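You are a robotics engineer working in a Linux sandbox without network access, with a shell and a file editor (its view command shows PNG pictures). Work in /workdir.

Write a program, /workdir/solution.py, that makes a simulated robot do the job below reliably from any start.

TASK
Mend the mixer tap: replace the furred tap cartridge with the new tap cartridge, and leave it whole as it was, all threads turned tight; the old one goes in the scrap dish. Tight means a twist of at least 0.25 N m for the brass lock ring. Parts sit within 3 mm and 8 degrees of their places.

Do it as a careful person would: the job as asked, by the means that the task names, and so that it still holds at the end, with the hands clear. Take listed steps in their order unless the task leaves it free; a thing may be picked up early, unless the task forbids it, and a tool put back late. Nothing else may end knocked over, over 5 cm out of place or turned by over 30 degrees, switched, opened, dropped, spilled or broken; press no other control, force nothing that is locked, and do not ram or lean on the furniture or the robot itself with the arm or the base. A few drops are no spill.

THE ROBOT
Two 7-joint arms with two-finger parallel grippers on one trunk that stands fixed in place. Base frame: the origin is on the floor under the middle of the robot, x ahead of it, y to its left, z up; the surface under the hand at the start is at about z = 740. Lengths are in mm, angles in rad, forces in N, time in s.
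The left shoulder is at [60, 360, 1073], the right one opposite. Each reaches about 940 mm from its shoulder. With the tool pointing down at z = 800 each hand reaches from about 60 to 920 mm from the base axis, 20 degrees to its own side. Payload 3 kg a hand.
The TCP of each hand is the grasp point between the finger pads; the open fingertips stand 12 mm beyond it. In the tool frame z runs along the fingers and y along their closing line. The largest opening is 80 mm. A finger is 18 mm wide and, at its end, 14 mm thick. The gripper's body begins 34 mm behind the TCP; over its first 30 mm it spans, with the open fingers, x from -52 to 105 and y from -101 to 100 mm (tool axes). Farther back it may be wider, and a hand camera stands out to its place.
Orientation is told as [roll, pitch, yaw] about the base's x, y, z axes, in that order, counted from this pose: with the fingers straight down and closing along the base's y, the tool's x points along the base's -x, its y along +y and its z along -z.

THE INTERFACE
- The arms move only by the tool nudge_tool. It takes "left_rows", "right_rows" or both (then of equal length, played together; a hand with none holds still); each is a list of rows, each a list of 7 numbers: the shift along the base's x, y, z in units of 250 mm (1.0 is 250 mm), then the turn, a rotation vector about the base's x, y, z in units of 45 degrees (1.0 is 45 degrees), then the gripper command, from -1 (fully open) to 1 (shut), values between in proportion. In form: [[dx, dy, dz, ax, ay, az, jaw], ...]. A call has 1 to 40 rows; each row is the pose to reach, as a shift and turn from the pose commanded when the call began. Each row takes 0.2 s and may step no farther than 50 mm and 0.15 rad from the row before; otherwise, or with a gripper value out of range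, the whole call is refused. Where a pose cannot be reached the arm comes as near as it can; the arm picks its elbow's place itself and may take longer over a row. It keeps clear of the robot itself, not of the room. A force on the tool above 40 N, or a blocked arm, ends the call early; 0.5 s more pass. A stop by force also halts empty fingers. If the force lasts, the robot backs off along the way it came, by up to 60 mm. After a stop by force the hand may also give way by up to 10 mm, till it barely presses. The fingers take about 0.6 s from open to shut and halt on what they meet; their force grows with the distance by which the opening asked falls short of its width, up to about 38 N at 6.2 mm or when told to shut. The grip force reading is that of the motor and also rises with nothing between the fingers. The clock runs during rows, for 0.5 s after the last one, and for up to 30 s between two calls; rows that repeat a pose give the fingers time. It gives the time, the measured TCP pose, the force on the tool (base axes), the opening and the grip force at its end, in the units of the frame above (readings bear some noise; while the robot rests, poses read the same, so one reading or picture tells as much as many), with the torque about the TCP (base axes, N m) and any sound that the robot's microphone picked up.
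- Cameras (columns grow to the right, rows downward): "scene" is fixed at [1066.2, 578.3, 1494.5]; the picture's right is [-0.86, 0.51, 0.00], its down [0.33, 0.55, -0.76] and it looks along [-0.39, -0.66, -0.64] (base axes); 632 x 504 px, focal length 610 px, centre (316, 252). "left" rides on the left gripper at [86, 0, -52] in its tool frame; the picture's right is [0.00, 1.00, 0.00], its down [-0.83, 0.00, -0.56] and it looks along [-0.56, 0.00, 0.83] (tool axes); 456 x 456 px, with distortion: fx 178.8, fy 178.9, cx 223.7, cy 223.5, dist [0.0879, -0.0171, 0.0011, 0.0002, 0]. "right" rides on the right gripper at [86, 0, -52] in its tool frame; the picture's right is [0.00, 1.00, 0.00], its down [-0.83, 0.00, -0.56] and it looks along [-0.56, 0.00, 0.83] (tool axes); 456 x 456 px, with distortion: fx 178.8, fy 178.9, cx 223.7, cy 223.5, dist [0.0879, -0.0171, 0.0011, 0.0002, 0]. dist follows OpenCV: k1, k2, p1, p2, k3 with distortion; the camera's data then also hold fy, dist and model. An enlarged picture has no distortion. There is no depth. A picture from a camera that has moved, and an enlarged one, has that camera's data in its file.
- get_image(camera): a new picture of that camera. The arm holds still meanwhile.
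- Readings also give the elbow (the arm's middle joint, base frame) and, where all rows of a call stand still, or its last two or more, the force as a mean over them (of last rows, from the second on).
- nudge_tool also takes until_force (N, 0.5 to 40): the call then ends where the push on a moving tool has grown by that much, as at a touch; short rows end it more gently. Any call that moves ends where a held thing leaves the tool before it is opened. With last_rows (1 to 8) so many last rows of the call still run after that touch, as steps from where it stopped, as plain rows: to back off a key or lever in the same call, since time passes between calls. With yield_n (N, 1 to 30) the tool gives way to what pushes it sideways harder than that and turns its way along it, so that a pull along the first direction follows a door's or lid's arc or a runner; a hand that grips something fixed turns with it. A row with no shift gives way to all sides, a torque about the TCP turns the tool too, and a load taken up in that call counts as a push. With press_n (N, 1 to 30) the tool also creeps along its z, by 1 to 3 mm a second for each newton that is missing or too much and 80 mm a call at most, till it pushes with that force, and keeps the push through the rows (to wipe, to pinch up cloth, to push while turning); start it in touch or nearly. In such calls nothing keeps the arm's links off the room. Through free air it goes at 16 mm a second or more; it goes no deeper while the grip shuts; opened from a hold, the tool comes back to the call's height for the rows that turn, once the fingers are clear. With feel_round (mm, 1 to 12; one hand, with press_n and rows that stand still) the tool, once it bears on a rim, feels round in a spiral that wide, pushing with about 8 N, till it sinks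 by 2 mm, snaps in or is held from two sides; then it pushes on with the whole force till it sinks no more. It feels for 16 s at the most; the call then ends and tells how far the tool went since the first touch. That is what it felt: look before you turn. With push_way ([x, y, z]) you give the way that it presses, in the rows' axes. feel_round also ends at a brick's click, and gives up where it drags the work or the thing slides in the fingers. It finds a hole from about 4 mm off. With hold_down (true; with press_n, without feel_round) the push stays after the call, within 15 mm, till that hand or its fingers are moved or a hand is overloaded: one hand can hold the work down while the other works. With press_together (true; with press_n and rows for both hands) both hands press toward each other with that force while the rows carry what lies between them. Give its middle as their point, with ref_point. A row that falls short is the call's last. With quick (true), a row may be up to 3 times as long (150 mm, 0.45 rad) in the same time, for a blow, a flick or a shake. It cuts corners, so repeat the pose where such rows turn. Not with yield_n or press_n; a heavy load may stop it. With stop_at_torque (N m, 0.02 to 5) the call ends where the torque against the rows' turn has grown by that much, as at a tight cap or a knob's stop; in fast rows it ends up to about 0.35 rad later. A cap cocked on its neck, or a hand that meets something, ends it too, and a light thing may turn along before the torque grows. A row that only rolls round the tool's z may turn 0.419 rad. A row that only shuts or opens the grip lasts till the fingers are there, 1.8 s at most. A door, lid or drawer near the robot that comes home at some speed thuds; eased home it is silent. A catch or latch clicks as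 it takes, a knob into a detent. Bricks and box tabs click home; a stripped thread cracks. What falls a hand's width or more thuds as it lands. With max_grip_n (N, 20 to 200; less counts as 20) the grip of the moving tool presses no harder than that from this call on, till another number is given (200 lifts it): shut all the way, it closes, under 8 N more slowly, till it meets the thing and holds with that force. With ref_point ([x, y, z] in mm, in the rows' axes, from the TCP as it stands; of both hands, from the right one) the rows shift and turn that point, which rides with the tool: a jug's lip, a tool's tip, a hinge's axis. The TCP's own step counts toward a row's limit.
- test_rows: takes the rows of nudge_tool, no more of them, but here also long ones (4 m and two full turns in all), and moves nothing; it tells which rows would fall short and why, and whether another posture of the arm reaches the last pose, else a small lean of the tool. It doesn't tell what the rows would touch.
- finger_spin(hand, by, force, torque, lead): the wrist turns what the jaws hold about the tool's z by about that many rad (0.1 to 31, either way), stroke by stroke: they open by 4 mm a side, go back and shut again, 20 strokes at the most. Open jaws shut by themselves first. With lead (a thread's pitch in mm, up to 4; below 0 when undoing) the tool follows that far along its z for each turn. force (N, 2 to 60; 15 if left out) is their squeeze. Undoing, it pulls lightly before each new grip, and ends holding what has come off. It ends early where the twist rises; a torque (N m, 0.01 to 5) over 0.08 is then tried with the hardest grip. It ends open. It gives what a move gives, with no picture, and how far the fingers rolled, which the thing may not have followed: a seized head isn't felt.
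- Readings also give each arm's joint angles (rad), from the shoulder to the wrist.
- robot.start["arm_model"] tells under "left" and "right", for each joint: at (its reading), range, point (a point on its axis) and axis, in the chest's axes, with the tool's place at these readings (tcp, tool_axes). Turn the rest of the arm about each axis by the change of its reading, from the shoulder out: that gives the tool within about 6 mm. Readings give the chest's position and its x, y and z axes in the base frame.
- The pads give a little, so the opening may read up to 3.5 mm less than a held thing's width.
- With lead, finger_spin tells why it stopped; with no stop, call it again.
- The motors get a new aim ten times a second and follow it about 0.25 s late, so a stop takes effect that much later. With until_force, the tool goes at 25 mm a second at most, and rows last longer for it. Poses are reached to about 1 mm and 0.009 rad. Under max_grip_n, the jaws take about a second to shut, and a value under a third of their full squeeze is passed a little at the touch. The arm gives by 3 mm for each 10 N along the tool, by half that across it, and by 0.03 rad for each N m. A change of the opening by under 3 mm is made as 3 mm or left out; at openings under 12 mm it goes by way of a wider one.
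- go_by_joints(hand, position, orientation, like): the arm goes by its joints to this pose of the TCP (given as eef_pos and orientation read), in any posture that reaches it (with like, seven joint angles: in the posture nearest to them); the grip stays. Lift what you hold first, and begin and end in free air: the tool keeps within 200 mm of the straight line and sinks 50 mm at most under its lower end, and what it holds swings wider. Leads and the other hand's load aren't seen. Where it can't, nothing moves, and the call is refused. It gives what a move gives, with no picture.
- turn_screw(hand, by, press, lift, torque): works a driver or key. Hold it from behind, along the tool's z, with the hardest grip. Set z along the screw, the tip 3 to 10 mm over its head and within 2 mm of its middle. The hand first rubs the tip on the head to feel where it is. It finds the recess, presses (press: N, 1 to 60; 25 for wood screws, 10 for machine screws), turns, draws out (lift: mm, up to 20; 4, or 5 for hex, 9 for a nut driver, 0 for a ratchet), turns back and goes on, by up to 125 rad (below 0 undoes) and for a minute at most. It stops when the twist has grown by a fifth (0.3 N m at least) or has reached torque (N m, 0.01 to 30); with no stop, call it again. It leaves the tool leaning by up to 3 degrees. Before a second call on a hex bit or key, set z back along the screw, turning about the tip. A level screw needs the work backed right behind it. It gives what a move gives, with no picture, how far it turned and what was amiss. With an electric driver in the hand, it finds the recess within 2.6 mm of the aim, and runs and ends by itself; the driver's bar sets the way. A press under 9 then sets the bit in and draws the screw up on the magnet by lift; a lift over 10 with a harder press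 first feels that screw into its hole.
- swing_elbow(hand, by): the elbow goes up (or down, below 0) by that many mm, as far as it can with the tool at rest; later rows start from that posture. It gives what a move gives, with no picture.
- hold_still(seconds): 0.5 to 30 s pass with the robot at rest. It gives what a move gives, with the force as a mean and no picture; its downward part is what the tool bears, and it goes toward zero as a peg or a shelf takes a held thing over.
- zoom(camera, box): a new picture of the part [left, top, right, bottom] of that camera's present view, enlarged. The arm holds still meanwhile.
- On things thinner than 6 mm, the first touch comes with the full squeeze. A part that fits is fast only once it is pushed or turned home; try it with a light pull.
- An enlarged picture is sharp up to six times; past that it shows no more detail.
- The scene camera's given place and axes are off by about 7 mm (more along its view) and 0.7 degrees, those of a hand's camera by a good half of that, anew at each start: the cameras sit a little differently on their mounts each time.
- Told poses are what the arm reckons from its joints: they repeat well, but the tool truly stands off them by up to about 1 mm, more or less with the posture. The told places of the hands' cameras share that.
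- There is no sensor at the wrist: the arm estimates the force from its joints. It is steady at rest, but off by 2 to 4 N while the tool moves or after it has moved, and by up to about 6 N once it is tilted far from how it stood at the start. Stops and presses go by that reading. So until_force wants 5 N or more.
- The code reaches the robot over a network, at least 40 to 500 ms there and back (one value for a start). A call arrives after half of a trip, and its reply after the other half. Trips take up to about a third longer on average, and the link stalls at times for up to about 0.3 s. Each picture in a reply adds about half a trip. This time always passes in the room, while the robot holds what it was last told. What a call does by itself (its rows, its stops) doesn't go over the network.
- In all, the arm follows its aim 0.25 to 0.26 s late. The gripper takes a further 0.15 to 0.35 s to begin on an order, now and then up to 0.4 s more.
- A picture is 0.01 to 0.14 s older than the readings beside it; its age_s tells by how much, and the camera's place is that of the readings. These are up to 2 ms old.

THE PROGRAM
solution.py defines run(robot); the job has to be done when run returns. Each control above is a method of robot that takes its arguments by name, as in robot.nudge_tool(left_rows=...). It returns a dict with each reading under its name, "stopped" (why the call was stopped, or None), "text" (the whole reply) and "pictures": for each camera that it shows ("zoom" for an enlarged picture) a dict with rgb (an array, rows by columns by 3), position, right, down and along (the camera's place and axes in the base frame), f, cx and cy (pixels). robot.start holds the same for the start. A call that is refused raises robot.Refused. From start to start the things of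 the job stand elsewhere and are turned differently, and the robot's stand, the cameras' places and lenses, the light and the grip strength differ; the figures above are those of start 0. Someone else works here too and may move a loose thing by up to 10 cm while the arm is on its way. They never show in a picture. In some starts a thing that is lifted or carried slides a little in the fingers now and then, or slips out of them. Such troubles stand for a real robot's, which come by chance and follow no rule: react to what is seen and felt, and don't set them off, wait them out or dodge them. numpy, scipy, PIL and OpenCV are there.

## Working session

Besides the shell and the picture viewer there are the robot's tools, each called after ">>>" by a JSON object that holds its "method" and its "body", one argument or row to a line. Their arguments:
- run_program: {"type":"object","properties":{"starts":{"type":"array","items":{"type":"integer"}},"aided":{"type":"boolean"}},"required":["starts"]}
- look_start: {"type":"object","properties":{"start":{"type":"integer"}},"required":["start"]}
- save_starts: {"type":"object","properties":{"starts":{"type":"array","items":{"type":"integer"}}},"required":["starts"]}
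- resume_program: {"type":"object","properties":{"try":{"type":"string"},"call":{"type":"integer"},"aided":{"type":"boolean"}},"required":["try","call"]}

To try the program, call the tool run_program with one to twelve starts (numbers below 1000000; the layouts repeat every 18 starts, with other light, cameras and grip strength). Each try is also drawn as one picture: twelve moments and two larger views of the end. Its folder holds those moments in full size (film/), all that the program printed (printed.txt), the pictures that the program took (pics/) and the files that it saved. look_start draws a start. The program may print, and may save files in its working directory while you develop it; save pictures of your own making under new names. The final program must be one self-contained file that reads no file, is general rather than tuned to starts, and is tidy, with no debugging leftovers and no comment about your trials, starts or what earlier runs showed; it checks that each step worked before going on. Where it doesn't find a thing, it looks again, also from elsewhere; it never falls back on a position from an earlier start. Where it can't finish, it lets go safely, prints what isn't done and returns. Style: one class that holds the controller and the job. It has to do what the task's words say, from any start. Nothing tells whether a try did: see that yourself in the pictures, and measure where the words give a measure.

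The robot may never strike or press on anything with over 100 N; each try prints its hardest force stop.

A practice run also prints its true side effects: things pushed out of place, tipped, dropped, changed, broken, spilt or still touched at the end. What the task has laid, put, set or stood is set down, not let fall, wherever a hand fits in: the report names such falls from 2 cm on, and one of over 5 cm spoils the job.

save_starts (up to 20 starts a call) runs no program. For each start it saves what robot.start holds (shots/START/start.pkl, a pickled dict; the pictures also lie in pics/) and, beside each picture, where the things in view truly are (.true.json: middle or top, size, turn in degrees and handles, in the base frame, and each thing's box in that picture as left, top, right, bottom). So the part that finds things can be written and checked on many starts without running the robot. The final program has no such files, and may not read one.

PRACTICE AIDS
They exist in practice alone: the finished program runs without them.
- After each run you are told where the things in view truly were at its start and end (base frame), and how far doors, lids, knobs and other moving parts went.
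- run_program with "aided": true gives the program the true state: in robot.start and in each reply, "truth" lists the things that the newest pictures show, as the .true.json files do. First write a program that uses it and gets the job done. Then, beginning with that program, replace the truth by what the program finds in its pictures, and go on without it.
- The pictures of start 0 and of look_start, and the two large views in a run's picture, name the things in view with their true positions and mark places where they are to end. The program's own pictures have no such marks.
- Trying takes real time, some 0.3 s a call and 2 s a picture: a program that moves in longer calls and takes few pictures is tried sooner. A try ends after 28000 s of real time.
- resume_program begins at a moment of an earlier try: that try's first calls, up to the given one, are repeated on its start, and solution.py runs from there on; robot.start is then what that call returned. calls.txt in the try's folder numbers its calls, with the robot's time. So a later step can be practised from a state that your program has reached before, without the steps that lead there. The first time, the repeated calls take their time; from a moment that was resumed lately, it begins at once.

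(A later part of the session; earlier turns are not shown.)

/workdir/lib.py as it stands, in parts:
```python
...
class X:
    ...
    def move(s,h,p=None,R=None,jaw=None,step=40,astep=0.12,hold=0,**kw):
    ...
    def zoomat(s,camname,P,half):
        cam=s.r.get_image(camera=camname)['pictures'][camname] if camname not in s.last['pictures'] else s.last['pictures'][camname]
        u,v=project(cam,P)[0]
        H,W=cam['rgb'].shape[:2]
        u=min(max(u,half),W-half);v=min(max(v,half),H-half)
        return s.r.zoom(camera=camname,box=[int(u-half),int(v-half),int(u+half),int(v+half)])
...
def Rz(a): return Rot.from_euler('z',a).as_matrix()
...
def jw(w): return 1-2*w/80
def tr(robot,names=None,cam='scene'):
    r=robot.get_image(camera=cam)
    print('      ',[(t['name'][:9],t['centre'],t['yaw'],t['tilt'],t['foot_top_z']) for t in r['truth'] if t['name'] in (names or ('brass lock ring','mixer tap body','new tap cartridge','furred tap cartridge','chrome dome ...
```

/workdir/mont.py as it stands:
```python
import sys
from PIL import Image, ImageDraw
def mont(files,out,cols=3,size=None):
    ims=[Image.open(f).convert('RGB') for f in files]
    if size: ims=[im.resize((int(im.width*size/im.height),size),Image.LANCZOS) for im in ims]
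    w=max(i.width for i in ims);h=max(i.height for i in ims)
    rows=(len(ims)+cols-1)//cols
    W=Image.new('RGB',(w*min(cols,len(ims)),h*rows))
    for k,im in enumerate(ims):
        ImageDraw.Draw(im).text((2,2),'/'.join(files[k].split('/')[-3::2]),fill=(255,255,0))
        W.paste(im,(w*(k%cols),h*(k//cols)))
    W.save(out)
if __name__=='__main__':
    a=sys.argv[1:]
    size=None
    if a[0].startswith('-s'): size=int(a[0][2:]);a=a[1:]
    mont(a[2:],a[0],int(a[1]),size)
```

View /workdir/tmp/a.png

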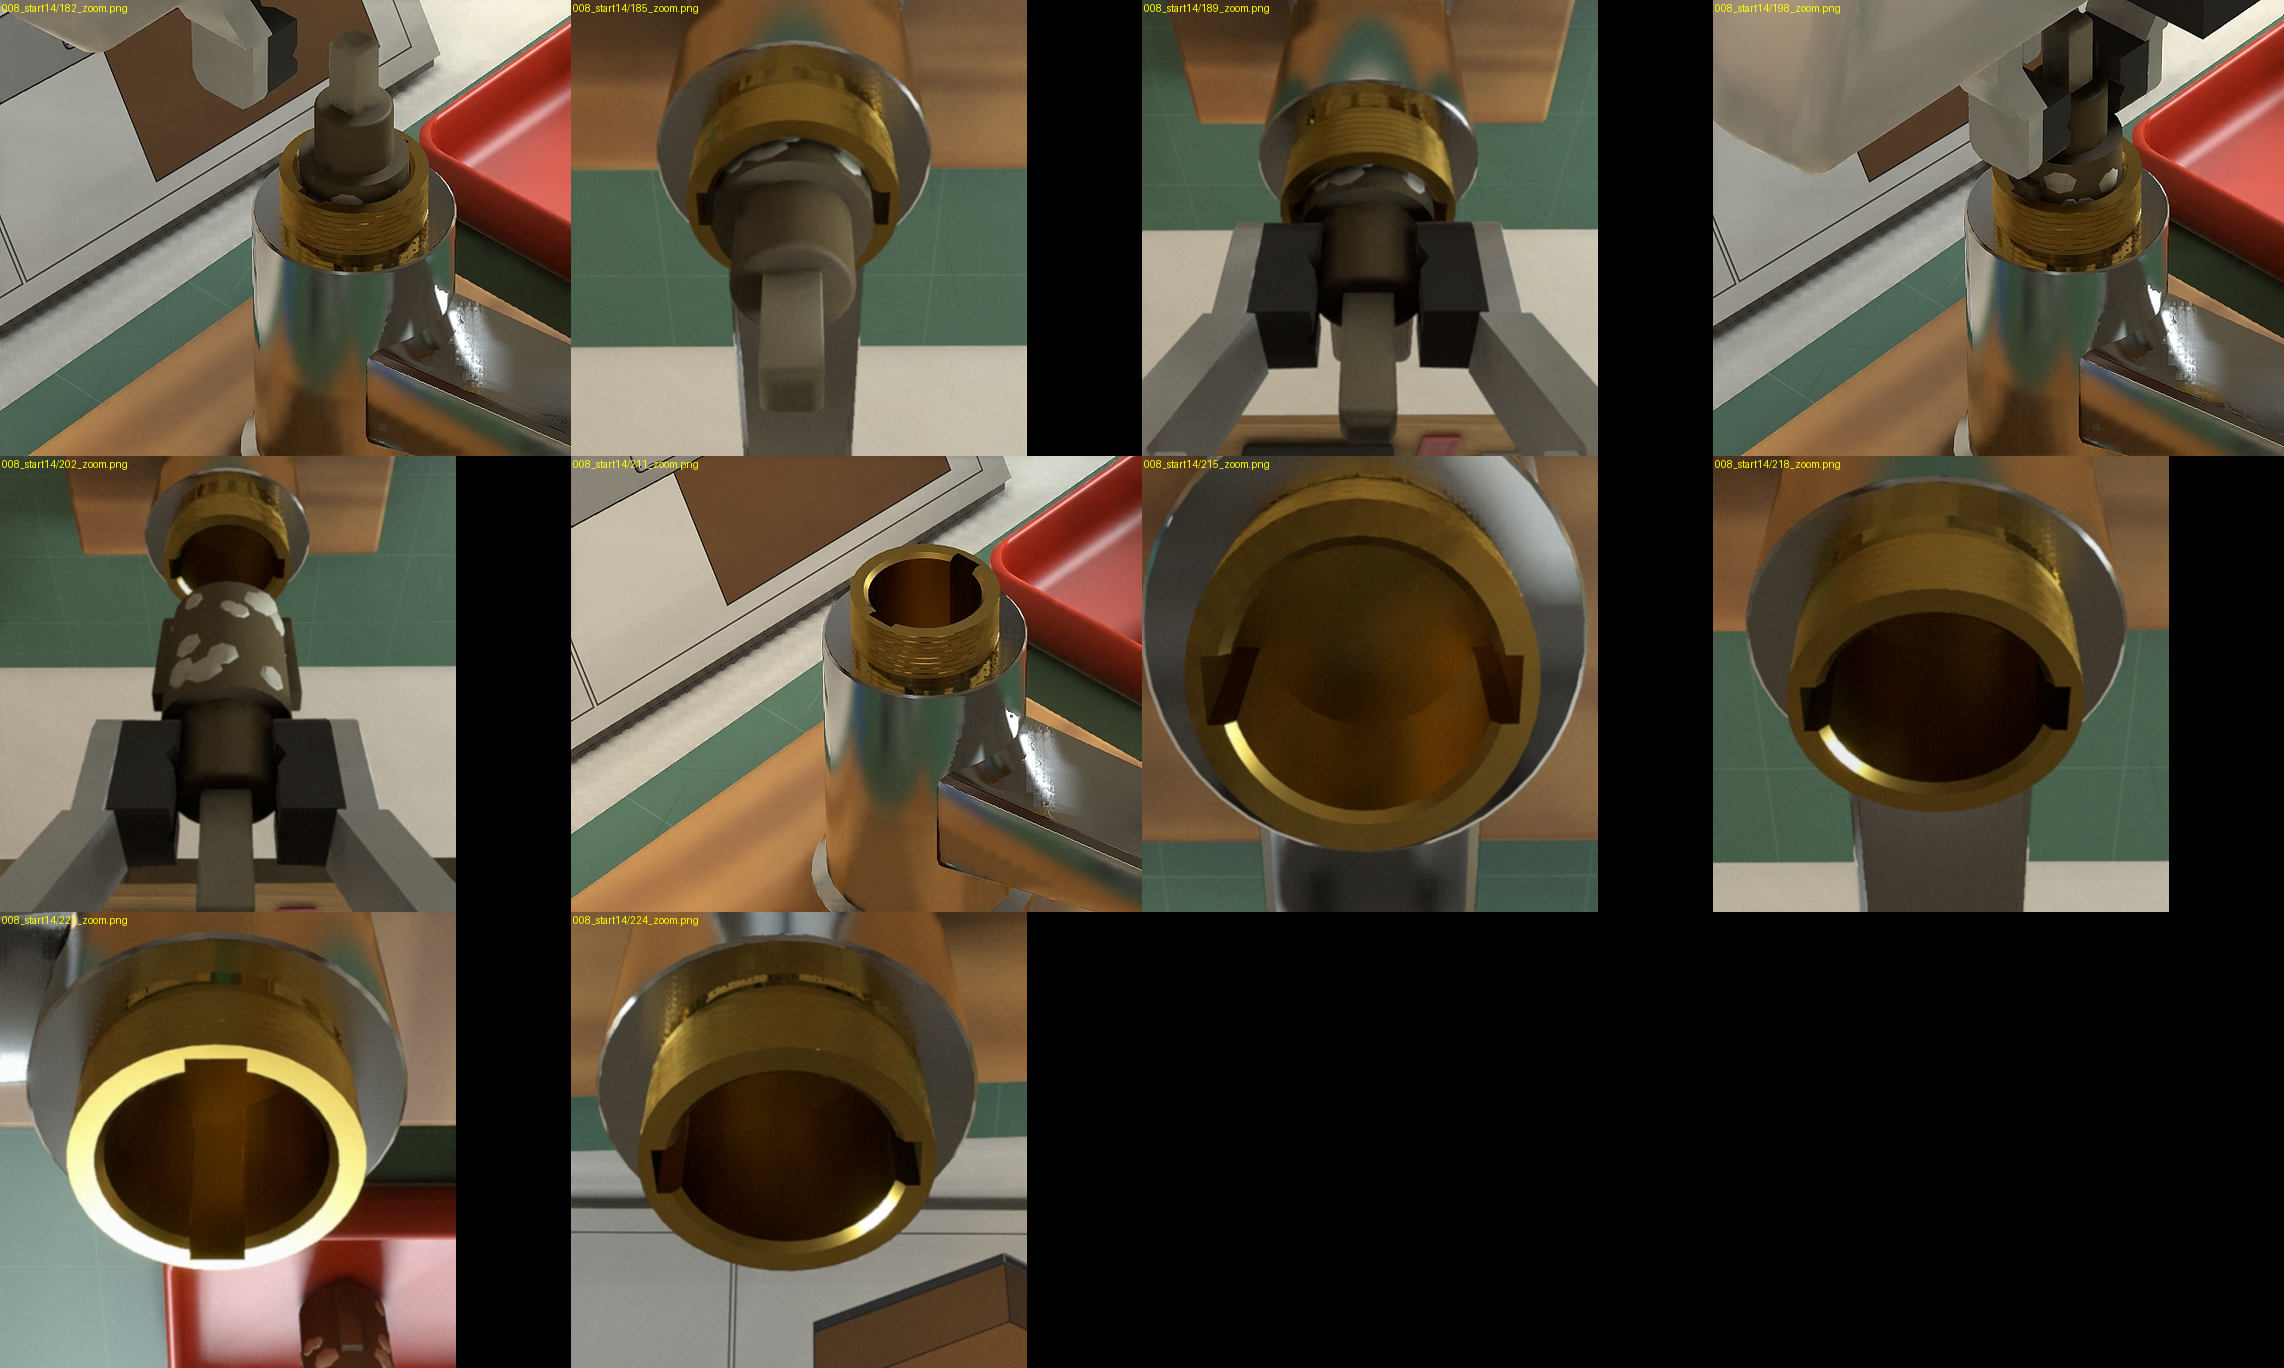

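```bash
cd /workdir; cat > e6.py <<'EOF'
def run(robot):
    x=X(robot)
    D=np.array([724,-60,877.])
    h='right'
    x.cmd[h]=(np.array([724,-60,950.]),Rz(0)); x.jaw[h]=jw(40)
    def see(z=880):
        x.zoomat('scene',[D[0],D[1],z],42); tr(robot)
    a=np.radians(5)
    x.move(h,[653,-169,950],Rz(a))
    x.move(h,[653,-169,850])
    x.zoomat('right',[653,-169,790],40)
    x.move(h,[653,-169,796],step=15)
    x.move(h,jaw=1)
    x.move(h,[653,-169,960])
    x.move(h,[724,-60,960],Rz(0))
    x.move(h,[724,-60,925],step=15)
    x.zoomat('right',[724,-60,905],80)
    for k in range(8):
        x.move(h,[724,-60,920-4*k],hold=1)
    tr(robot)
    x.move(h,[724,-60,886],hold=2)
    see()
    x.move(h,[724,-60,893],jaw=jw(40))
    x.move(h,[724,-60,960])
    x.move(h,[760,-268,960],Rz(1.57),jaw=jw(56))
    x.move(h,[760,-268,820])
    x.zoomat('right',[760,-268,765],50)
    x.move(h,[760,-268,766],step=15)
    x.move(h,jaw=1)
    x.move(h,[760,-268,960])
    x.move(h,[724,-60,960],Rz(3.5-1.57),astep=0.15)
    x.move(h,[724,-60,960],Rz(3.5),astep=0.4)
    x.move(h,[724,-60,900],step=15)
    x.move(h,[724,-60,875],until_force=6,step=5)
    see()
EOF
cat lib.py e6.py > solution.py
```

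```text
(no output)
```

>>> {"method": "resume_program", "body": {
  "try": "008_start14",
  "call": 189,
  "aided": true
}}

```text
start 14: the program ran to its end; ended at 302 s after 40 calls; force stops 0; side effects: mixer ring is still touched; picture: runs/009_start14/film.png
truly, at the start (base frame, mm): new tap cartridge middle [653.0, -169.0, 783.0], turned -85.0 degrees; chrome dome middle [724.0, -60.0, 877.0], turned 90.0 degrees; tap lever middle [751.0, -60.0, 910.0], turned 90.0 degrees; mixer scrap top [689.0, 105.0, 756.0], turned 90.0 degrees; mixer tap leaflet middle [492.0, -85.0, 873.0], turned 87.0 degrees; scrap dish middle [689.0, 105.0, 763.0], turned 90.0 degrees; mixer tap body middle [751.0, -60.0, 813.0], turned 90.0 degrees; tap mending board middle [759.0, -60.0, 746.0], turned 90.0 degrees
truly, at the end (base frame, mm): new tap cartridge middle [724.0, -59.0, 880.0], turned -89.0 degrees; brass lock ring middle [724.0, -60.0, 878.0], turned -78.0 degrees; chrome dome middle [724.0, -210.0, 765.0], turned 90.0 degrees; tap lever middle [811.0, -210.0, 768.0], turned 90.0 degrees; furred tap cartridge middle [689.0, 105.0, 787.0], turned 90.0 degrees; mixer scrap top [689.0, 105.0, 756.0], turned 90.0 degrees; mixer tap body middle [752.0, -60.0, 813.0], turned 90.0 degrees; tap mending board middle [759.0, -60.0, 746.0], turned 90.0 degrees; scrap dish middle [689.0, 105.0, 763.0], turned 90.0 degrees; mixer tap leaflet middle [492.0, -85.0, 873.0], turned 87.0 degrees
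, 892.4] ori [0.008, 0.0, 0.004] F [-3.5, -0.9, 8.6] T [-0.23, -0.03, 0.16] w 16.8 g 35.7 el 1246.0 
       [('new tap c', [724.0, -59.0, 880.0], -89.0, 0, [849.0, 911.0]), ('brass loc', [760.0, -268.0, 760.0], 172.0, 0, [752.0, 769.0]), ('chrome do', [724.0, -210.0, 765.0], 90.0, 0, [752.0, 779.0]), ('tap lever', [811.0, -210.0, 768.0], 90.0, 0, [752.0, 784.0]), ('furred ta', [689.0, 105.0, 787.0], 90.0, 0, [756.0, 818.0]), ('mixer tap', [752.0, -60.0, 813.0], 90.0, 0, [752.0, 875.0])]
move t 280.6 pos [724.3, -59.6, 892.7] ori [0.004, 0.005, -0.005] F [-1.3, 0.8, -2.2] T [-0.2, -0.05, 0.17] w 39.9 g 0.1 el 1245.1 
move t 281.9 pos [724.2, -59.7, 959.3] ori [0.004, 0.005, -0.005] F [-0.1, -0.2, -2.8] T [-0.07, -0.22, 0.25] w 39.9 g 0.1 el 1268.1 
move t 285.5 pos [759.8, -266.8, 960.0] ori [0.002, 0.002, 1.572] F [-0.9, 0.1, -1.4] T [-0.13, -0.08, -0.06] w 55.8 g 0.1 el 1284.9 
move t 287.1 pos [760.6, -267.2, 820.3] ori [0.002, 0.003, 1.567] F [0.6, 2.4, 0.4] T [-0.29, 0.12, 0.19] w 55.8 g 0.2 el 1228.9 
move t 289.6 pos [759.9, -267.2, 766.2] ori [0.002, 0.003, 1.567] F [-0.5, 1.0, -1.1] T [-0.25, -0.22, 0.1] w 55.8 g 0.0 el 1197.9 
move t 291.4 pos [760.0, -267.6, 765.9] ori [0.002, 0.003, 1.567] F [-0.4, 0.9, -1.2] T [-0.23, -0.22, 0.09] w 39.9 g 35.4 el 1197.9 
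move t 293.2 pos [759.6, -267.8, 959.7] ori [0.004, 0.003, 1.567] F [-1.6, 0.7, -1.2] T [-0.12, -0.26, 0.17] w 39.9 g 34.5 el 1285.9 
move t 295.3 pos [724.1, -59.0, 959.8] ori [0.0, 0.004, 1.927] F [-1.9, 1.2, -1.4] T [-0.29, -0.19, 0.17] w 39.9 g 34.6 el 1262.3 
move t 296.9 pos [724.2, -59.5, 959.8] ori [-0.003, 0.002, -2.798] F [-0.6, 1.8, -0.7] T [-0.41, -0.27, 0.24] w 39.9 g 35.1 el 1251.1 
move t 298.6 pos [723.8, -59.0, 900.3] ori [-0.004, 0.001, -2.787] F [0.8, 0.0, -0.9] T [0.03, 0.09, 0.2] w 39.9 g 35.0 el 1229.9 
move t 300.3 pos [724.0, -60.1, 883.2] ori [0.0, 0.002, -2.789] F [0.2, 0.5, -1.3] T [-0.14, -0.05, 0.29] w 39.9 g 35.0 el 1223.9 
     ["stopped in row 5 (right hand): the force on the tool changed by as much as was asked; the commanded pose now lies on the row's line, as far along as t"]
       [('new tap c', [724.0, -59.0, 880.0], -89.0, 0, [849.0, 911.0]), ('brass loc', [724.0, -60.0, 878.0], -78.0, 0, [869.0, 886.0]), ('chrome do', [724.0, -210.0, 765.0], 90.0, 0, [752.0, 779.0]), ('tap lever', [811.0, -210.0, 768.0], 90.0, 0, [752.0, 784.0]), ('furred ta', [689.0, 105.0, 787.0], 90.0, 0, [756.0, 818.0]), ('mixer tap', [752.0, -60.0, 813.0], 90.0, 0, [752.0, 875.0])]
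```

```bash
cd /workdir; R=$(ls -d runs/*|tail -1); sed -n 7,20p $R/printed.txt | cut -c1-150; python3 mont.py -s456 tmp/a.png 5 $R/pics/*zoom.png; tail -1 $R/calls.txt
```

```text
move t 265.3 pos [723.6, -59.8, 925.1] ori [0.005, 0.002, 0.004] F [-0.3, -0.1, -0.9] T [-0.31, 0.1, 0.22] w 16.8 g 34.7 el 1259.0 
move t 267.4 pos [724.1, -59.2, 919.4] ori [0.005, 0.002, 0.004] F [-0.5, 0.4, -0.6] T [-0.47, 0.07, 0.26] w 16.8 g 35.0 el 1256.1 
move t 268.6 pos [724.0, -59.3, 915.7] ori [0.005, 0.002, 0.004] F [-0.1, 1.8, -0.4] T [-0.54, 0.07, 0.32] w 16.8 g 35.5 el 1255.0 
move t 269.9 pos [724.2, -59.3, 912.2] ori [0.005, 0.002, 0.004] F [-0.4, 1.3, -0.5] T [-0.53, 0.07, 0.28] w 16.8 g 35.1 el 1253.1 
move t 271.1 pos [724.3, -59.3, 907.9] ori [0.005, 0.002, 0.004] F [-0.7, 1.5, -0.3] T [-0.48, -0.05, 0.37] w 16.8 g 35.1 el 1252.1 
move t 272.3 pos [724.2, -59.2, 903.9] ori [0.005, 0.002, 0.004] F [0.0, 1.3, -0.8] T [-0.47, 0.12, 0.17] w 16.8 g 34.7 el 1250.0 
move t 273.5 pos [724.1, -59.6, 899.6] ori [0.005, 0.002, 0.004] F [-1.2, 0.8, -1.6] T [-0.31, -0.12, 0.08] w 16.8 g 35.1 el 1249.0 
move t 274.7 pos [724.4, -59.4, 895.5] ori [0.005, 0.002, 0.004] F [-0.3, 0.3, -2.2] T [-0.23, -0.09, 0.11] w 16.8 g 35.3 el 1247.1 
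move t 275.9 pos [724.4, -59.3, 892.7] ori [0.007, 0.002, 0.004] F [-1.2, 0.6, 0.4] T [-0.31, -0.07, 0.14] w 16.8 g 34.9 el 1246.0 
       [('new tap c', [724.0, -59.0, 880.0], -89.0, 1, [849.0, 911.0]), ('brass loc', [760.0, -268.0, 760.0], 172.0, 0, [752.0, 769.0]), ('chrome do',
move t 277.8 pos [724.6, -59.4, 892.4] ori [0.008, 0.0, 0.004] F [-3.5, -0.9, 8.6] T [-0.23, -0.03, 0.16] w 16.8 g 35.7 el 1246.0 
       [('new tap c', [724.0, -59.0, 880.0], -89.0, 0, [849.0, 911.0]), ('brass loc', [760.0, -268.0, 760.0], 172.0, 0, [752.0, 769.0]), ('chrome do',
move t 280.6 pos [724.3, -59.6, 892.7] ori [0.004, 0.005, -0.005] F [-1.3, 0.8, -2.2] T [-0.2, -0.05, 0.17] w 39.9 g 0.1 el 1245.1 
move t 281.9 pos [724.2, -59.7, 959.3] ori [0.004, 0.005, -0.005] F [-0.1, -0.2, -2.8] T [-0.07, -0.22, 0.25] w 39.9 g 0.1 el 1268.1 
229 301.5 s get_image
```

View /workdir/tmp/a.png

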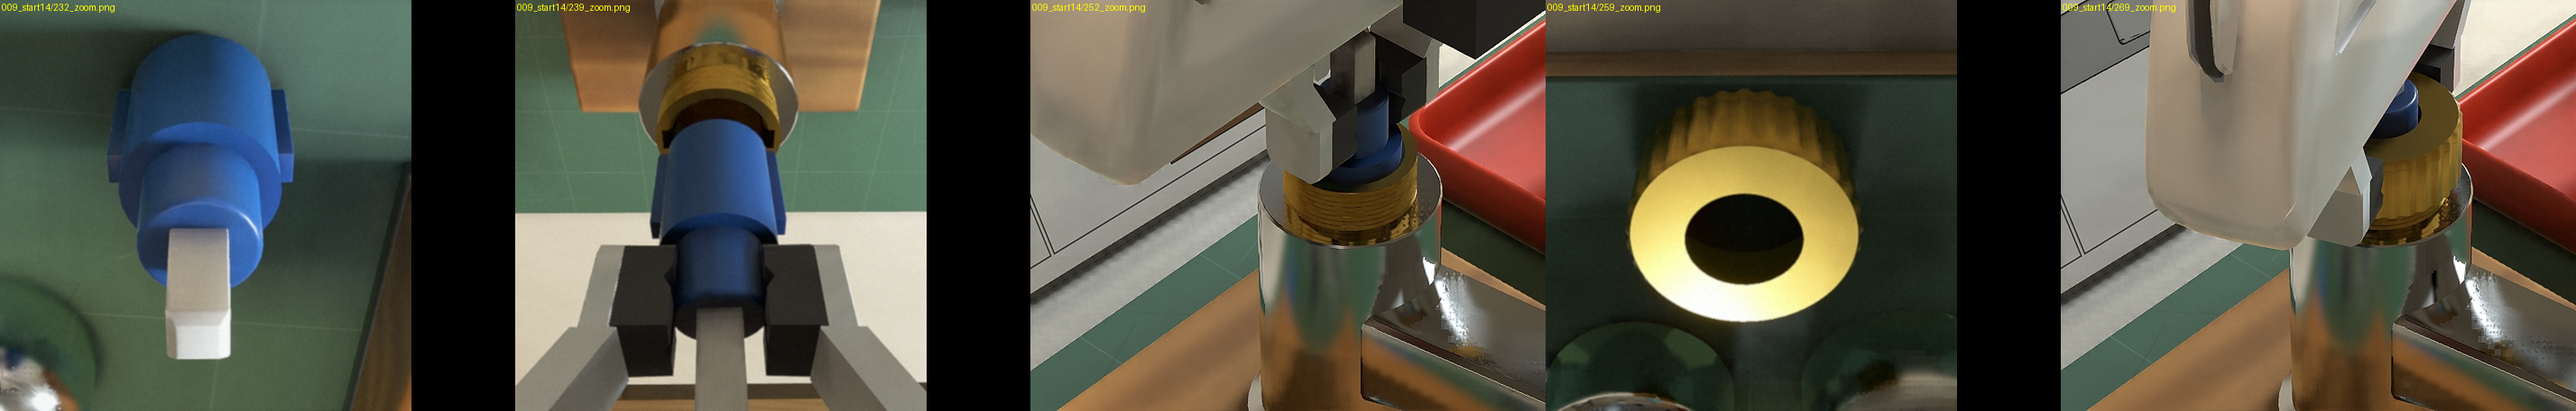

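```bash
cd /workdir; cat > e7.py <<'EOF'
def run(robot):
    x=X(robot)
    h='right'
    x.cmd[h]=(np.array([724,-60,883.]),Rz(3.5)); x.jaw[h]=1
    N=('brass lock ring','mixer tap body')
    z=882.3
    tot=0
    for s in range(3):
        for k in range(1,3):
            z-=1.5*2.5/6.283
            x.move(h,[724,-60,z],Rz(3.5-2.5*k),astep=0.3,hold=2)
        tr(robot,N)
        x.move(h,jaw=jw(56))
        x.move(h,None,Rz(1),astep=0.4)
        x.move(h,None,Rz(3.5),astep=0.4)
        x.move(h,jaw=1)
    for k in range(1,12):
        z-=1.5*0.25/6.283
        x.move(h,[724,-60,z],Rz(3.5-0.25*k),astep=0.3,hold=2)
        if abs(x.last['right_torque'][2])>0.5: break
    tr(robot,N)
    a=3.5-0.25*k
    for k in range(1,40):
        if abs(x.last['right_torque'][2])>0.75: break
        z-=1.5*0.06/6.283
        x.move(h,[724,-60,z],Rz(a-0.06*k),astep=0.3,hold=1)
    tr(robot,N)
    x.move(h,jaw=jw(56),hold=2)
    tr(robot,N)
EOF
cat lib.py e7.py > solution.py
```

```text
(no output)
```

>>> {"method": "resume_program", "body": {
  "try": "009_start14",
  "call": 229,
  "aided": true
}}

```text
start 14: the program ran to its end; ended at 395 s after 62 calls; force stops 0; side effects: none; picture: runs/010_start14/film.png
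truly, at the start (base frame, mm): new tap cartridge middle [653.0, -169.0, 783.0], turned -85.0 degrees; chrome dome middle [724.0, -60.0, 877.0], turned 90.0 degrees; tap lever middle [751.0, -60.0, 910.0], turned 90.0 degrees; mixer scrap top [689.0, 105.0, 756.0], turned 90.0 degrees; mixer tap leaflet middle [492.0, -85.0, 873.0], turned 87.0 degrees; scrap dish middle [689.0, 105.0, 763.0], turned 90.0 degrees; mixer tap body middle [751.0, -60.0, 813.0], turned 90.0 degrees; tap mending board middle [759.0, -60.0, 746.0], turned 90.0 degrees
truly, at the end (base frame, mm): new tap cartridge middle [724.0, -59.0, 880.0], turned -90.0 degrees; brass lock ring middle [724.0, -59.0, 873.0], turned -95.0 degrees; chrome dome middle [724.0, -210.0, 765.0], turned 90.0 degrees; tap lever middle [811.0, -209.0, 768.0], turned 90.0 degrees; furred tap cartridge middle [689.0, 105.0, 787.0], turned 90.0 degrees; mixer scrap top [689.0, 105.0, 756.0], turned 90.0 degrees; mixer tap body middle [752.0, -59.0, 813.0], turned 90.0 degrees; tap mending board middle [759.0, -60.0, 746.0], turned 90.0 degrees; scrap dish middle [689.0, 105.0, 763.0], turned 90.0 degrees; mixer tap leaflet middle [492.0, -85.0, 873.0], turned 87.0 degrees
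t 374.0 pos [723.6, -59.5, 878.4] ori [0.005, 0.002, 0.087] F [-1.0, 1.3, -1.4] T [-0.19, 0.06, 0.19] w 40.3 g 35.5 el 1240.9 
move t 375.2 pos [723.7, -59.7, 878.3] ori [0.005, 0.002, 0.03] F [-0.4, 0.3, -1.6] T [-0.24, 0.02, 0.15] w 40.3 g 34.4 el 1240.9 
move t 376.5 pos [723.7, -59.7, 878.3] ori [0.005, 0.002, -0.028] F [-0.2, 0.5, -1.5] T [-0.21, 0.03, 0.1] w 40.3 g 35.5 el 1240.9 
move t 377.7 pos [723.7, -59.7, 878.3] ori [0.005, 0.002, -0.089] F [-0.4, 0.5, -1.3] T [-0.15, -0.05, 0.16] w 40.3 g 35.5 el 1241.1 
move t 378.8 pos [723.7, -59.7, 878.3] ori [0.005, 0.002, -0.152] F [-0.2, -0.5, -1.6] T [0.01, -0.06, 0.17] w 40.3 g 34.7 el 1241.0 
move t 380.0 pos [723.7, -59.6, 878.3] ori [0.005, 0.002, -0.209] F [0.8, 0.6, -0.9] T [-0.05, 0.19, 0.06] w 40.3 g 34.9 el 1240.9 
move t 381.3 pos [723.8, -59.6, 878.2] ori [0.005, 0.002, -0.267] F [1.5, 1.1, -1.0] T [-0.2, 0.24, 0.09] w 40.3 g 35.0 el 1240.9 
move t 382.5 pos [723.8, -59.6, 878.2] ori [0.005, 0.002, -0.326] F [1.1, 1.5, -1.3] T [-0.13, 0.13, 0.15] w 40.3 g 34.8 el 1241.1 
move t 383.7 pos [723.8, -59.6, 878.2] ori [0.005, 0.002, -0.384] F [-0.8, 0.9, -1.1] T [0.01, -0.11, 0.29] w 40.3 g 34.7 el 1240.9 
move t 384.9 pos [723.7, -59.5, 878.2] ori [0.004, 0.002, -0.443] F [0.9, 1.6, -1.7] T [-0.17, -0.18, 0.45] w 40.3 g 35.4 el 1240.9 
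move t 386.1 pos [723.7, -59.4, 878.3] ori [0.002, 0.002, -0.508] F [-1.4, 2.5, -1.8] T [-0.36, -0.12, 0.33] w 40.3 g 34.0 el 1241.0 
move t 387.3 pos [724.2, -59.7, 878.3] ori [0.002, 0.001, -0.568] F [0.4, 2.5, -1.1] T [-0.5, -0.02, 0.22] w 39.6 g 32.7 el 1240.8 
move t 388.5 pos [724.1, -59.7, 878.3] ori [0.002, 0.002, -0.622] F [0.0, 1.5, -1.4] T [-0.29, 0.03, 0.52] w 39.6 g 32.9 el 1240.1 
move t 389.7 pos [724.0, -59.6, 878.3] ori [0.0, 0.0, -0.675] F [0.3, 1.8, -1.6] T [-0.23, -0.1, 0.65] w 39.6 g 32.5 el 1240.1 
move t 390.9 pos [724.0, -59.6, 878.3] ori [0.0, 0.0, -0.733] F [-0.7, 1.4, -1.2] T [-0.32, 0.33, 0.75] w 39.6 g 32.5 el 1240.0 
move t 392.1 pos [724.1, -59.6, 878.3] ori [0.0, 0.0, -0.792] F [0.3, 1.4, -1.8] T [-0.31, 0.08, 0.91] w 39.9 g 32.4 el 1240.1 
       [('brass loc', [724.0, -59.0, 873.0], -95.0, 0, [865.0, 882.0]), ('mixer tap', [752.0, -59.0, 813.0], 90.0, 0, [752.0, 875.0])]
move t 394.4 pos [724.0, -59.6, 878.3] ori [0.0, 0.0, -0.815] F [-0.3, 1.0, -1.9] T [-0.2, -0.01, 0.18] w 55.8 g 0.0 el 1240.0 
       [('brass loc', [724.0, -59.0, 873.0], -95.0, 0, [865.0, 882.0]), ('mixer tap', [752.0, -59.0, 813.0], 90.0, 0, [752.0, 875.0])]
```

```bash
cd /workdir; R=$(ls -d runs/*|tail -1); head -n -10 $R/printed.txt | cut -c5-150; tail -1 $R/calls.txt
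```

```text
 t 304.7 pos [724.3, -59.8, 882.8] ori [0.0, 0.002, 1.004] F [-0.2, 1.6, 2.5] T [-0.39, 0.0, 0.12] w 39.6 g 33.9 el 1241.0 
 t 307.7 pos [724.3, -60.2, 882.0] ori [0.0, 0.0, -1.499] F [1.4, 0.3, 2.7] T [-0.23, 0.03, 0.1] w 39.6 g 33.7 el 1238.9 
   [('brass loc', [724.0, -60.0, 877.0], -7.0, 0, [868.0, 885.0]), ('mixer tap', [752.0, -60.0, 813.0], 90.0, 0, [752.0, 875.0])]
 t 310.0 pos [724.2, -60.2, 881.9] ori [-0.001, 0.0, -1.501] F [-0.6, 1.5, -0.6] T [-0.23, 0.0, 0.13] w 55.4 g 0.0 el 1238.9 
 t 312.2 pos [723.9, -59.4, 880.7] ori [0.002, 0.002, 1.002] F [1.2, 1.7, -1.9] T [-0.17, 0.03, 0.23] w 55.4 g 0.1 el 1239.0 
 t 314.4 pos [724.3, -59.4, 882.0] ori [0.0, 0.002, -2.775] F [-0.6, 2.4, -1.2] T [-0.5, -0.06, 0.3] w 55.4 g 0.1 el 1222.1 
 t 316.4 pos [724.5, -59.8, 881.9] ori [0.0, 0.002, -2.782] F [2.1, 0.7, -1.0] T [-0.47, 0.01, 0.32] w 39.6 g 35.2 el 1222.1 
 t 319.4 pos [723.9, -60.4, 881.3] ori [0.0, 0.003, 0.993] F [-3.3, -3.4, 2.2] T [-0.06, -0.18, 0.14] w 39.6 g 34.8 el 1240.0 
 t 322.4 pos [724.1, -59.7, 880.8] ori [-0.002, 0.002, -1.505] F [-0.5, 0.9, 1.8] T [-0.23, -0.06, 0.1] w 39.6 g 35.1 el 1239.1 
   [('brass loc', [724.0, -60.0, 876.0], 66.0, 0, [867.0, 884.0]), ('mixer tap', [752.0, -60.0, 813.0], 90.0, 0, [752.0, 875.0])]
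 t 324.0 pos [724.2, -59.5, 879.7] ori [-0.002, 0.002, -1.505] F [-0.7, 0.0, -0.7] T [-0.1, -0.02, 0.02] w 55.8 g 0.1 el 1237.9 
 t 326.2 pos [723.8, -59.4, 879.8] ori [-0.002, 0.004, 1.005] F [-1.3, 0.4, -0.7] T [0.02, -0.21, 0.22] w 55.8 g 0.0 el 1240.1 
 t 328.4 pos [723.8, -58.9, 880.6] ori [0.003, 0.005, -2.777] F [0.4, 1.5, -0.7] T [-0.09, 0.09, 0.06] w 55.8 g 0.1 el 1222.0 
 t 330.3 pos [723.9, -60.0, 880.2] ori [0.003, 0.004, -2.786] F [1.2, 0.4, -1.1] T [-0.16, 0.07, 0.09] w 40.3 g 35.1 el 1222.0 
 t 333.3 pos [724.1, -60.0, 879.9] ori [0.005, 0.0, 0.998] F [-1.1, 2.5, -1.8] T [-0.26, -0.14, -0.01] w 40.3 g 35.0 el 1239.2 
 t 336.3 pos [724.1, -59.9, 879.4] ori [0.003, 0.0, -1.501] F [-0.5, 2.2, -1.3] T [-0.26, 0.04, 0.22] w 40.3 g 34.6 el 1238.7 
   [('brass loc', [724.0, -60.0, 874.0], 140.0, 0, [866.0, 883.0]), ('mixer tap', [752.0, -60.0, 813.0], 90.0, 0, [752.0, 875.0])]
 t 338.2 pos [724.2, -59.9, 879.4] ori [0.003, 0.0, -1.501] F [-0.2, 2.1, -1.4] T [-0.28, 0.03, 0.25] w 56.1 g 0.1 el 1238.7 
 t 340.4 pos [724.5, -59.8, 879.2] ori [-0.002, 0.0, 1.004] F [-1.1, 1.1, -1.2] T [-0.2, -0.3, 0.11] w 56.1 g 0.1 el 1238.9 
 t 342.6 pos [724.3, -59.5, 879.4] ori [0.002, 0.0, -2.78] F [-0.1, 0.4, -1.8] T [-0.16, -0.11, 0.19] w 56.1 g 0.1 el 1219.8 
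 t 344.6 pos [724.5, -59.6, 879.1] ori [0.004, 0.0, -2.787] F [2.2, -0.4, -1.7] T [-0.25, -0.06, 0.07] w 40.3 g 35.4 el 1219.8 
 t 345.9 pos [724.5, -59.7, 879.0] ori [0.004, 0.0, -3.039] F [2.6, -0.8, -0.4] T [-0.23, -0.04, 0.12] w 40.3 g 35.2 el 1223.2 
 t 347.4 pos [724.5, -59.9, 878.9] ori [0.003, 0.0, 2.997] F [3.7, -0.7, -2.3] T [-0.22, 0.28, 0.35] w 40.3 g 35.0 el 1224.9 
 t 348.8 pos [724.5, -60.0, 878.9] ori [0.004, 0.0, 2.745] F [3.2, -1.3, -2.0] T [-0.11, 0.13, 0.04] w 40.3 g 34.5 el 1228.0 
 t 350.2 pos [724.4, -60.0, 878.8] ori [0.004, 0.0, 2.497] F [2.8, 0.3, 0.6] T [-0.22, 0.1, 0.12] w 40.3 g 35.0 el 1230.1 
 t 351.6 pos [724.3, -60.1, 878.8] ori [0.003, 0.002, 2.251] F [2.4, 0.0, -1.1] T [-0.32, 0.14, 0.22] w 40.3 g 34.8 el 1232.0 
 t 353.0 pos [724.1, -60.2, 878.7] ori [0.005, 0.002, 1.993] F [2.4, -0.3, -1.2] T [-0.24, 0.04, 0.03] w 40.3 g 34.5 el 1234.0 
 t 354.4 pos [724.0, -60.2, 878.7] ori [0.005, 0.001, 1.75] F [-1.7, -1.6, -0.5] T [-0.1, -0.05, 0.02] w 40.3 g 34.5 el 1235.0 
 t 355.9 pos [723.9, -60.0, 878.7] ori [0.005, 0.002, 1.501] F [-1.5, -3.2, -0.3] T [-0.21, -0.13, 0.3] w 40.3 g 35.2 el 1235.9 
 t 357.3 pos [723.8, -60.0, 878.7] ori [0.005, 0.001, 1.251] F [-3.2, -0.6, 0.9] T [-0.53, -0.07, 0.23] w 40.3 g 34.8 el 1237.1 
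 t 358.7 pos [723.8, -59.9, 878.6] ori [0.005, 0.002, 1.0] F [-3.6, 0.1, 1.9] T [-0.56, 0.02, 0.03] w 40.3 g 35.0 el 1238.0 
 t 360.1 pos [723.7, -59.8, 878.6] ori [0.005, 0.002, 0.745] F [-4.1, -0.7, 1.7] T [-0.44, -0.19, 0.35] w 40.3 g 34.8 el 1239.0 
   [('brass loc', [724.0, -59.0, 874.0], -18.0, 0, [865.0, 882.0]), ('mixer tap', [752.0, -59.0, 813.0], 90.0, 0, [752.0, 875.0])]
 t 361.8 pos [723.7, -59.7, 878.5] ori [0.005, 0.002, 0.691] F [-3.7, -1.2, 1.3] T [-0.31, -0.11, 0.2] w 40.3 g 34.7 el 1240.1 
 t 363.1 pos [723.7, -59.7, 878.5] ori [0.005, 0.002, 0.628] F [0.0, 1.7, 0.3] T [-0.28, -0.04, 0.19] w 40.3 g 35.2 el 1240.0 
 t 364.3 pos [723.7, -59.7, 878.5] ori [0.005, 0.001, 0.571] F [-0.8, 1.2, 0.7] T [-0.12, -0.1, 0.37] w 40.3 g 35.0 el 1239.9 
 t 365.5 pos [723.7, -59.7, 878.5] ori [0.005, 0.002, 0.511] F [-1.5, 1.5, 1.1] T [-0.17, -0.12, 0.24] w 40.3 g 35.0 el 1239.9 
 t 366.7 pos [723.7, -59.6, 878.5] ori [0.005, 0.002, 0.449] F [-0.7, 1.0, 1.4] T [-0.23, -0.11, 0.05] w 40.3 g 35.1 el 1240.2 
 t 368.0 pos [723.7, -59.6, 878.5] ori [0.005, 0.002, 0.391] F [-0.4, 0.8, 1.2] T [-0.21, -0.08, 0.1] w 40.3 g 34.4 el 1240.1 
 t 369.2 pos [723.7, -59.6, 878.5] ori [0.005, 0.002, 0.334] F [-1.3, 1.2, 1.0] T [-0.06, 0.02, 0.18] w 40.3 g 35.0 el 1241.1 
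 t 370.4 pos [723.7, -59.5, 878.5] ori [0.005, 0.002, 0.272] F [-0.9, 0.6, 1.5] T [-0.26, -0.01, 0.15] w 40.3 g 35.0 el 1240.9 
 t 371.6 pos [723.6, -59.5, 878.4] ori [0.005, 0.002, 0.211] F [0.5, -0.1, -1.0] T [-0.17, -0.05, 0.19] w 40.3 g 35.0 el 1241.1 
 t 372.9 pos [723.6, -59.5, 878.4] ori [0.005, 0.002, 0.15] F [-1.0, 1.0, -1.1] T [-0.13, 0.0, 0.32] w 40.3 g 35.2 el 1240.9 
 t 374.0 pos [723.6, -59.5, 878.4] ori [0.005, 0.002, 0.087] F [-1.0, 1.3, -1.4] T [-0.19, 0.06, 0.19] w 40.3 g 35.5 el 1240.9 
 t 375.2 pos [723.7, -59.7, 878.3] ori [0.005, 0.002, 0.03] F [-0.4, 0.3, -1.6] T [-0.24, 0.02, 0.15] w 40.3 g 34.4 el 1240.9 
 t 376.5 pos [723.7, -59.7, 878.3] ori [0.005, 0.002, -0.028] F [-0.2, 0.5, -1.5] T [-0.21, 0.03, 0.1] w 40.3 g 35.5 el 1240.9 
 t 377.7 pos [723.7, -59.7, 878.3] ori [0.005, 0.002, -0.089] F [-0.4, 0.5, -1.3] T [-0.15, -0.05, 0.16] w 40.3 g 35.5 el 1241.1 
 t 378.8 pos [723.7, -59.7, 878.3] ori [0.005, 0.002, -0.152] F [-0.2, -0.5, -1.6] T [0.01, -0.06, 0.17] w 40.3 g 34.7 el 1241.0 
 t 380.0 pos [723.7, -59.6, 878.3] ori [0.005, 0.002, -0.209] F [0.8, 0.6, -0.9] T [-0.05, 0.19, 0.06] w 40.3 g 34.9 el 1240.9 
 t 381.3 pos [723.8, -59.6, 878.2] ori [0.005, 0.002, -0.267] F [1.5, 1.1, -1.0] T [-0.2, 0.24, 0.09] w 40.3 g 35.0 el 1240.9 
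 t 382.5 pos [723.8, -59.6, 878.2] ori [0.005, 0.002, -0.326] F [1.1, 1.5, -1.3] T [-0.13, 0.13, 0.15] w 40.3 g 34.8 el 1241.1 
 t 383.7 pos [723.8, -59.6, 878.2] ori [0.005, 0.002, -0.384] F [-0.8, 0.9, -1.1] T [0.01, -0.11, 0.29] w 40.3 g 34.7 el 1240.9 
291 394.7 s get_image
```

```bash
cd /workdir; cat > e8.py <<'EOF'
def run(robot):
    x=X(robot)
    h='right'
    x.cmd[h]=(np.array([724,-60,878.2]),Rz(-0.81)); x.jaw[h]=jw(56)
    x.move(h,[724,-60,950],jaw=jw(64))
    x.move(h,[724,-210,950],Rz(0))
    x.move(h,[724,-210,820])
    x.zoomat('right',[724,-210,770],50)
    x.move(h,[724,-210,765.5],step=15)
    x.move(h,jaw=1)
    x.move(h,[724,-210,950])
    x.move(h,[724,-59.5,950])
    N=('chrome dome','tap lever','mixer tap body')
    x.move(h,[724,-59.5,900],step=15)
    for z in (886,882,879,876,873,870,867):
        x.move(h,[724,-59.5,z],hold=1)
        if x.last['right_ft_force'][2]>22: break
    tr(robot,N)
    x.move(h,[724,-59.5,877],jaw=jw(64))
    tr(robot,N)
    x.move(h,[724,-59.5,950])
    x.move(h,[784,-209.5,950])
    x.move(h,[784,-209.5,820])
    x.zoomat('right',[784,-210,770],60)
    x.move(h,[784,-209.5,765.5],step=15)
    x.move(h,jaw=1)
    x.move(h,[784,-209.5,950])
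    x.move(h,[724,-59.5,950])
    for dx,dy,a in ((0,0,0),(0,1.2,0),(1.2,0,0),(0,0,6),(0,2.2,0)):
        print('OFFSET',dx,dy,a)
        x.move(h,[724+dx,-59.5+dy,930],Rz(np.radians(a)),step=15)
        for z in (922,917,912,907,903,900):
            x.move(h,[724+dx,-59.5+dy,z],hold=1)
            if x.last['right_ft_force'][2]>22: break
        tr(robot,N)
        x.move(h,[724+dx,-59.5+dy,930],step=5)
EOF
cat lib.py e8.py > solution.py
```

```text
(no output)
```

>>> {"method": "resume_program", "body": {
  "try": "010_start14",
  "call": 291,
  "aided": true
}}

```text
start 14: the program ran to its end; ended at 488 s after 74 calls; force stops 0; side effects: mixer lever is still touched; picture: runs/011_start14/film.png
truly, at the start (base frame, mm): new tap cartridge middle [653.0, -169.0, 783.0], turned -85.0 degrees; chrome dome middle [724.0, -60.0, 877.0], turned 90.0 degrees; tap lever middle [751.0, -60.0, 910.0], turned 90.0 degrees; mixer scrap top [689.0, 105.0, 756.0], turned 90.0 degrees; mixer tap leaflet middle [492.0, -85.0, 873.0], turned 87.0 degrees; scrap dish middle [689.0, 105.0, 763.0], turned 90.0 degrees; mixer tap body middle [751.0, -60.0, 813.0], turned 90.0 degrees; tap mending board middle [759.0, -60.0, 746.0], turned 90.0 degrees
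truly, at the end (base frame, mm): new tap cartridge middle [725.0, -58.0, 880.0], turned -90.0 degrees; brass lock ring middle [725.0, -59.0, 873.0], turned -95.0 degrees; chrome dome middle [724.0, -59.0, 878.0], turned 86.0 degrees; tap lever middle [751.0, -57.0, 933.0], turned 90.0 degrees; furred tap cartridge middle [689.0, 105.0, 787.0], turned 90.0 degrees; mixer scrap top [689.0, 105.0, 756.0], turned 90.0 degrees; mixer tap body middle [752.0, -59.0, 813.0], turned 90.0 degrees; tap mending board middle [759.0, -60.0, 746.0], turned 90.0 degrees; scrap dish middle [689.0, 105.0, 763.0], turned 90.0 degrees; mixer tap leaflet middle [492.0, -85.0, 873.0], turned 87.0 degrees
66.4 pos [723.5, -59.0, 929.5] ori [0.0, 0.0, 0.099] F [-0.7, 1.8, -2.6] T [-0.05, -0.01, 0.2] w 42.2 g 35.0 el 1260.0 
move t 467.7 pos [723.6, -58.9, 922.0] ori [0.0, 0.0, 0.098] F [-1.0, 2.5, -2.6] T [-0.16, -0.02, 0.27] w 42.2 g 34.9 el 1256.9 
move t 468.9 pos [724.1, -58.9, 916.4] ori [-0.002, 0.0, 0.098] F [1.2, 2.3, -3.2] T [-0.19, -0.11, 0.17] w 42.2 g 34.9 el 1255.1 
move t 470.1 pos [724.3, -58.9, 911.8] ori [0.0, 0.0, 0.098] F [-0.5, 1.7, -3.3] T [-0.14, -0.09, 0.16] w 42.2 g 35.4 el 1253.1 
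move t 471.3 pos [724.5, -58.9, 908.4] ori [-0.002, -0.002, 0.098] F [-1.7, 1.0, 1.1] T [-0.24, -0.13, 0.2] w 42.2 g 35.4 el 1251.8 
move t 472.5 pos [724.5, -59.0, 908.2] ori [0.0, -0.005, 0.098] F [-1.8, 1.6, 6.1] T [-0.25, -0.12, 0.19] w 42.2 g 34.7 el 1252.2 
move t 473.7 pos [724.7, -59.0, 908.1] ori [0.0, -0.005, 0.098] F [-4.0, 0.5, 11.4] T [-0.27, -0.08, 0.19] w 42.2 g 34.9 el 1251.9 
       [('chrome do', [724.0, -59.0, 878.0], 86.0, 0, [864.0, 891.0]), ('tap lever', [751.0, -56.0, 911.0], 95.0, 0, [895.0, 927.0]), ('mixer tap', [752.0, -59.0, 813.0], 90.0, 0, [752.0, 875.0])]
move t 476.4 pos [724.4, -59.0, 929.6] ori [0.0, 0.0, 0.098] F [-0.3, 1.1, -2.7] T [-0.14, 0.0, 0.07] w 42.2 g 35.2 el 1259.0 
OFFSET 0 2.2 0
move t 477.8 pos [723.9, -57.1, 929.9] ori [0.0, 0.0, 0.002] F [-2.1, 2.3, -2.8] T [-0.36, -0.19, 0.21] w 42.2 g 35.0 el 1259.0 
move t 479.0 pos [724.3, -57.5, 921.5] ori [-0.002, 0.0, 0.002] F [-1.6, 0.8, -1.8] T [-0.44, -0.1, 0.24] w 42.2 g 35.3 el 1256.1 
move t 480.2 pos [724.0, -58.0, 920.7] ori [-0.004, -0.002, 0.002] F [-4.6, -1.9, 5.4] T [-0.57, 0.05, 0.26] w 42.2 g 35.3 el 1256.1 
move t 481.4 pos [724.2, -57.9, 911.8] ori [-0.004, 0.002, 0.002] F [-0.8, -1.3, -1.4] T [-0.37, -0.14, 0.12] w 42.2 g 34.9 el 1253.0 
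move t 482.6 pos [724.6, -58.5, 908.5] ori [-0.002, -0.002, 0.002] F [-2.7, -1.6, 0.7] T [-0.5, -0.08, 0.2] w 42.2 g 35.0 el 1251.0 
move t 483.8 pos [724.7, -58.4, 908.3] ori [-0.002, -0.003, 0.002] F [-3.6, -3.3, 6.0] T [-0.52, -0.06, 0.19] w 42.2 g 34.5 el 1251.0 
move t 485.0 pos [724.7, -58.4, 908.1] ori [0.0, -0.007, 0.002] F [-2.9, -2.6, 10.4] T [-0.54, -0.03, 0.19] w 42.2 g 34.7 el 1252.0 
       [('chrome do', [724.0, -59.0, 878.0], 86.0, 0, [864.0, 891.0]), ('tap lever', [751.0, -58.0, 911.0], 90.0, 0, [895.0, 927.0]), ('mixer tap', [752.0, -59.0, 813.0], 90.0, 0, [752.0, 875.0])]
move t 487.5 pos [723.6, -56.8, 930.0] ori [0.0, 0.0, 0.002] F [-1.8, 1.2, -3.1] T [-0.11, -0.16, 0.17] w 42.2 g 35.1 el 1259.0
```

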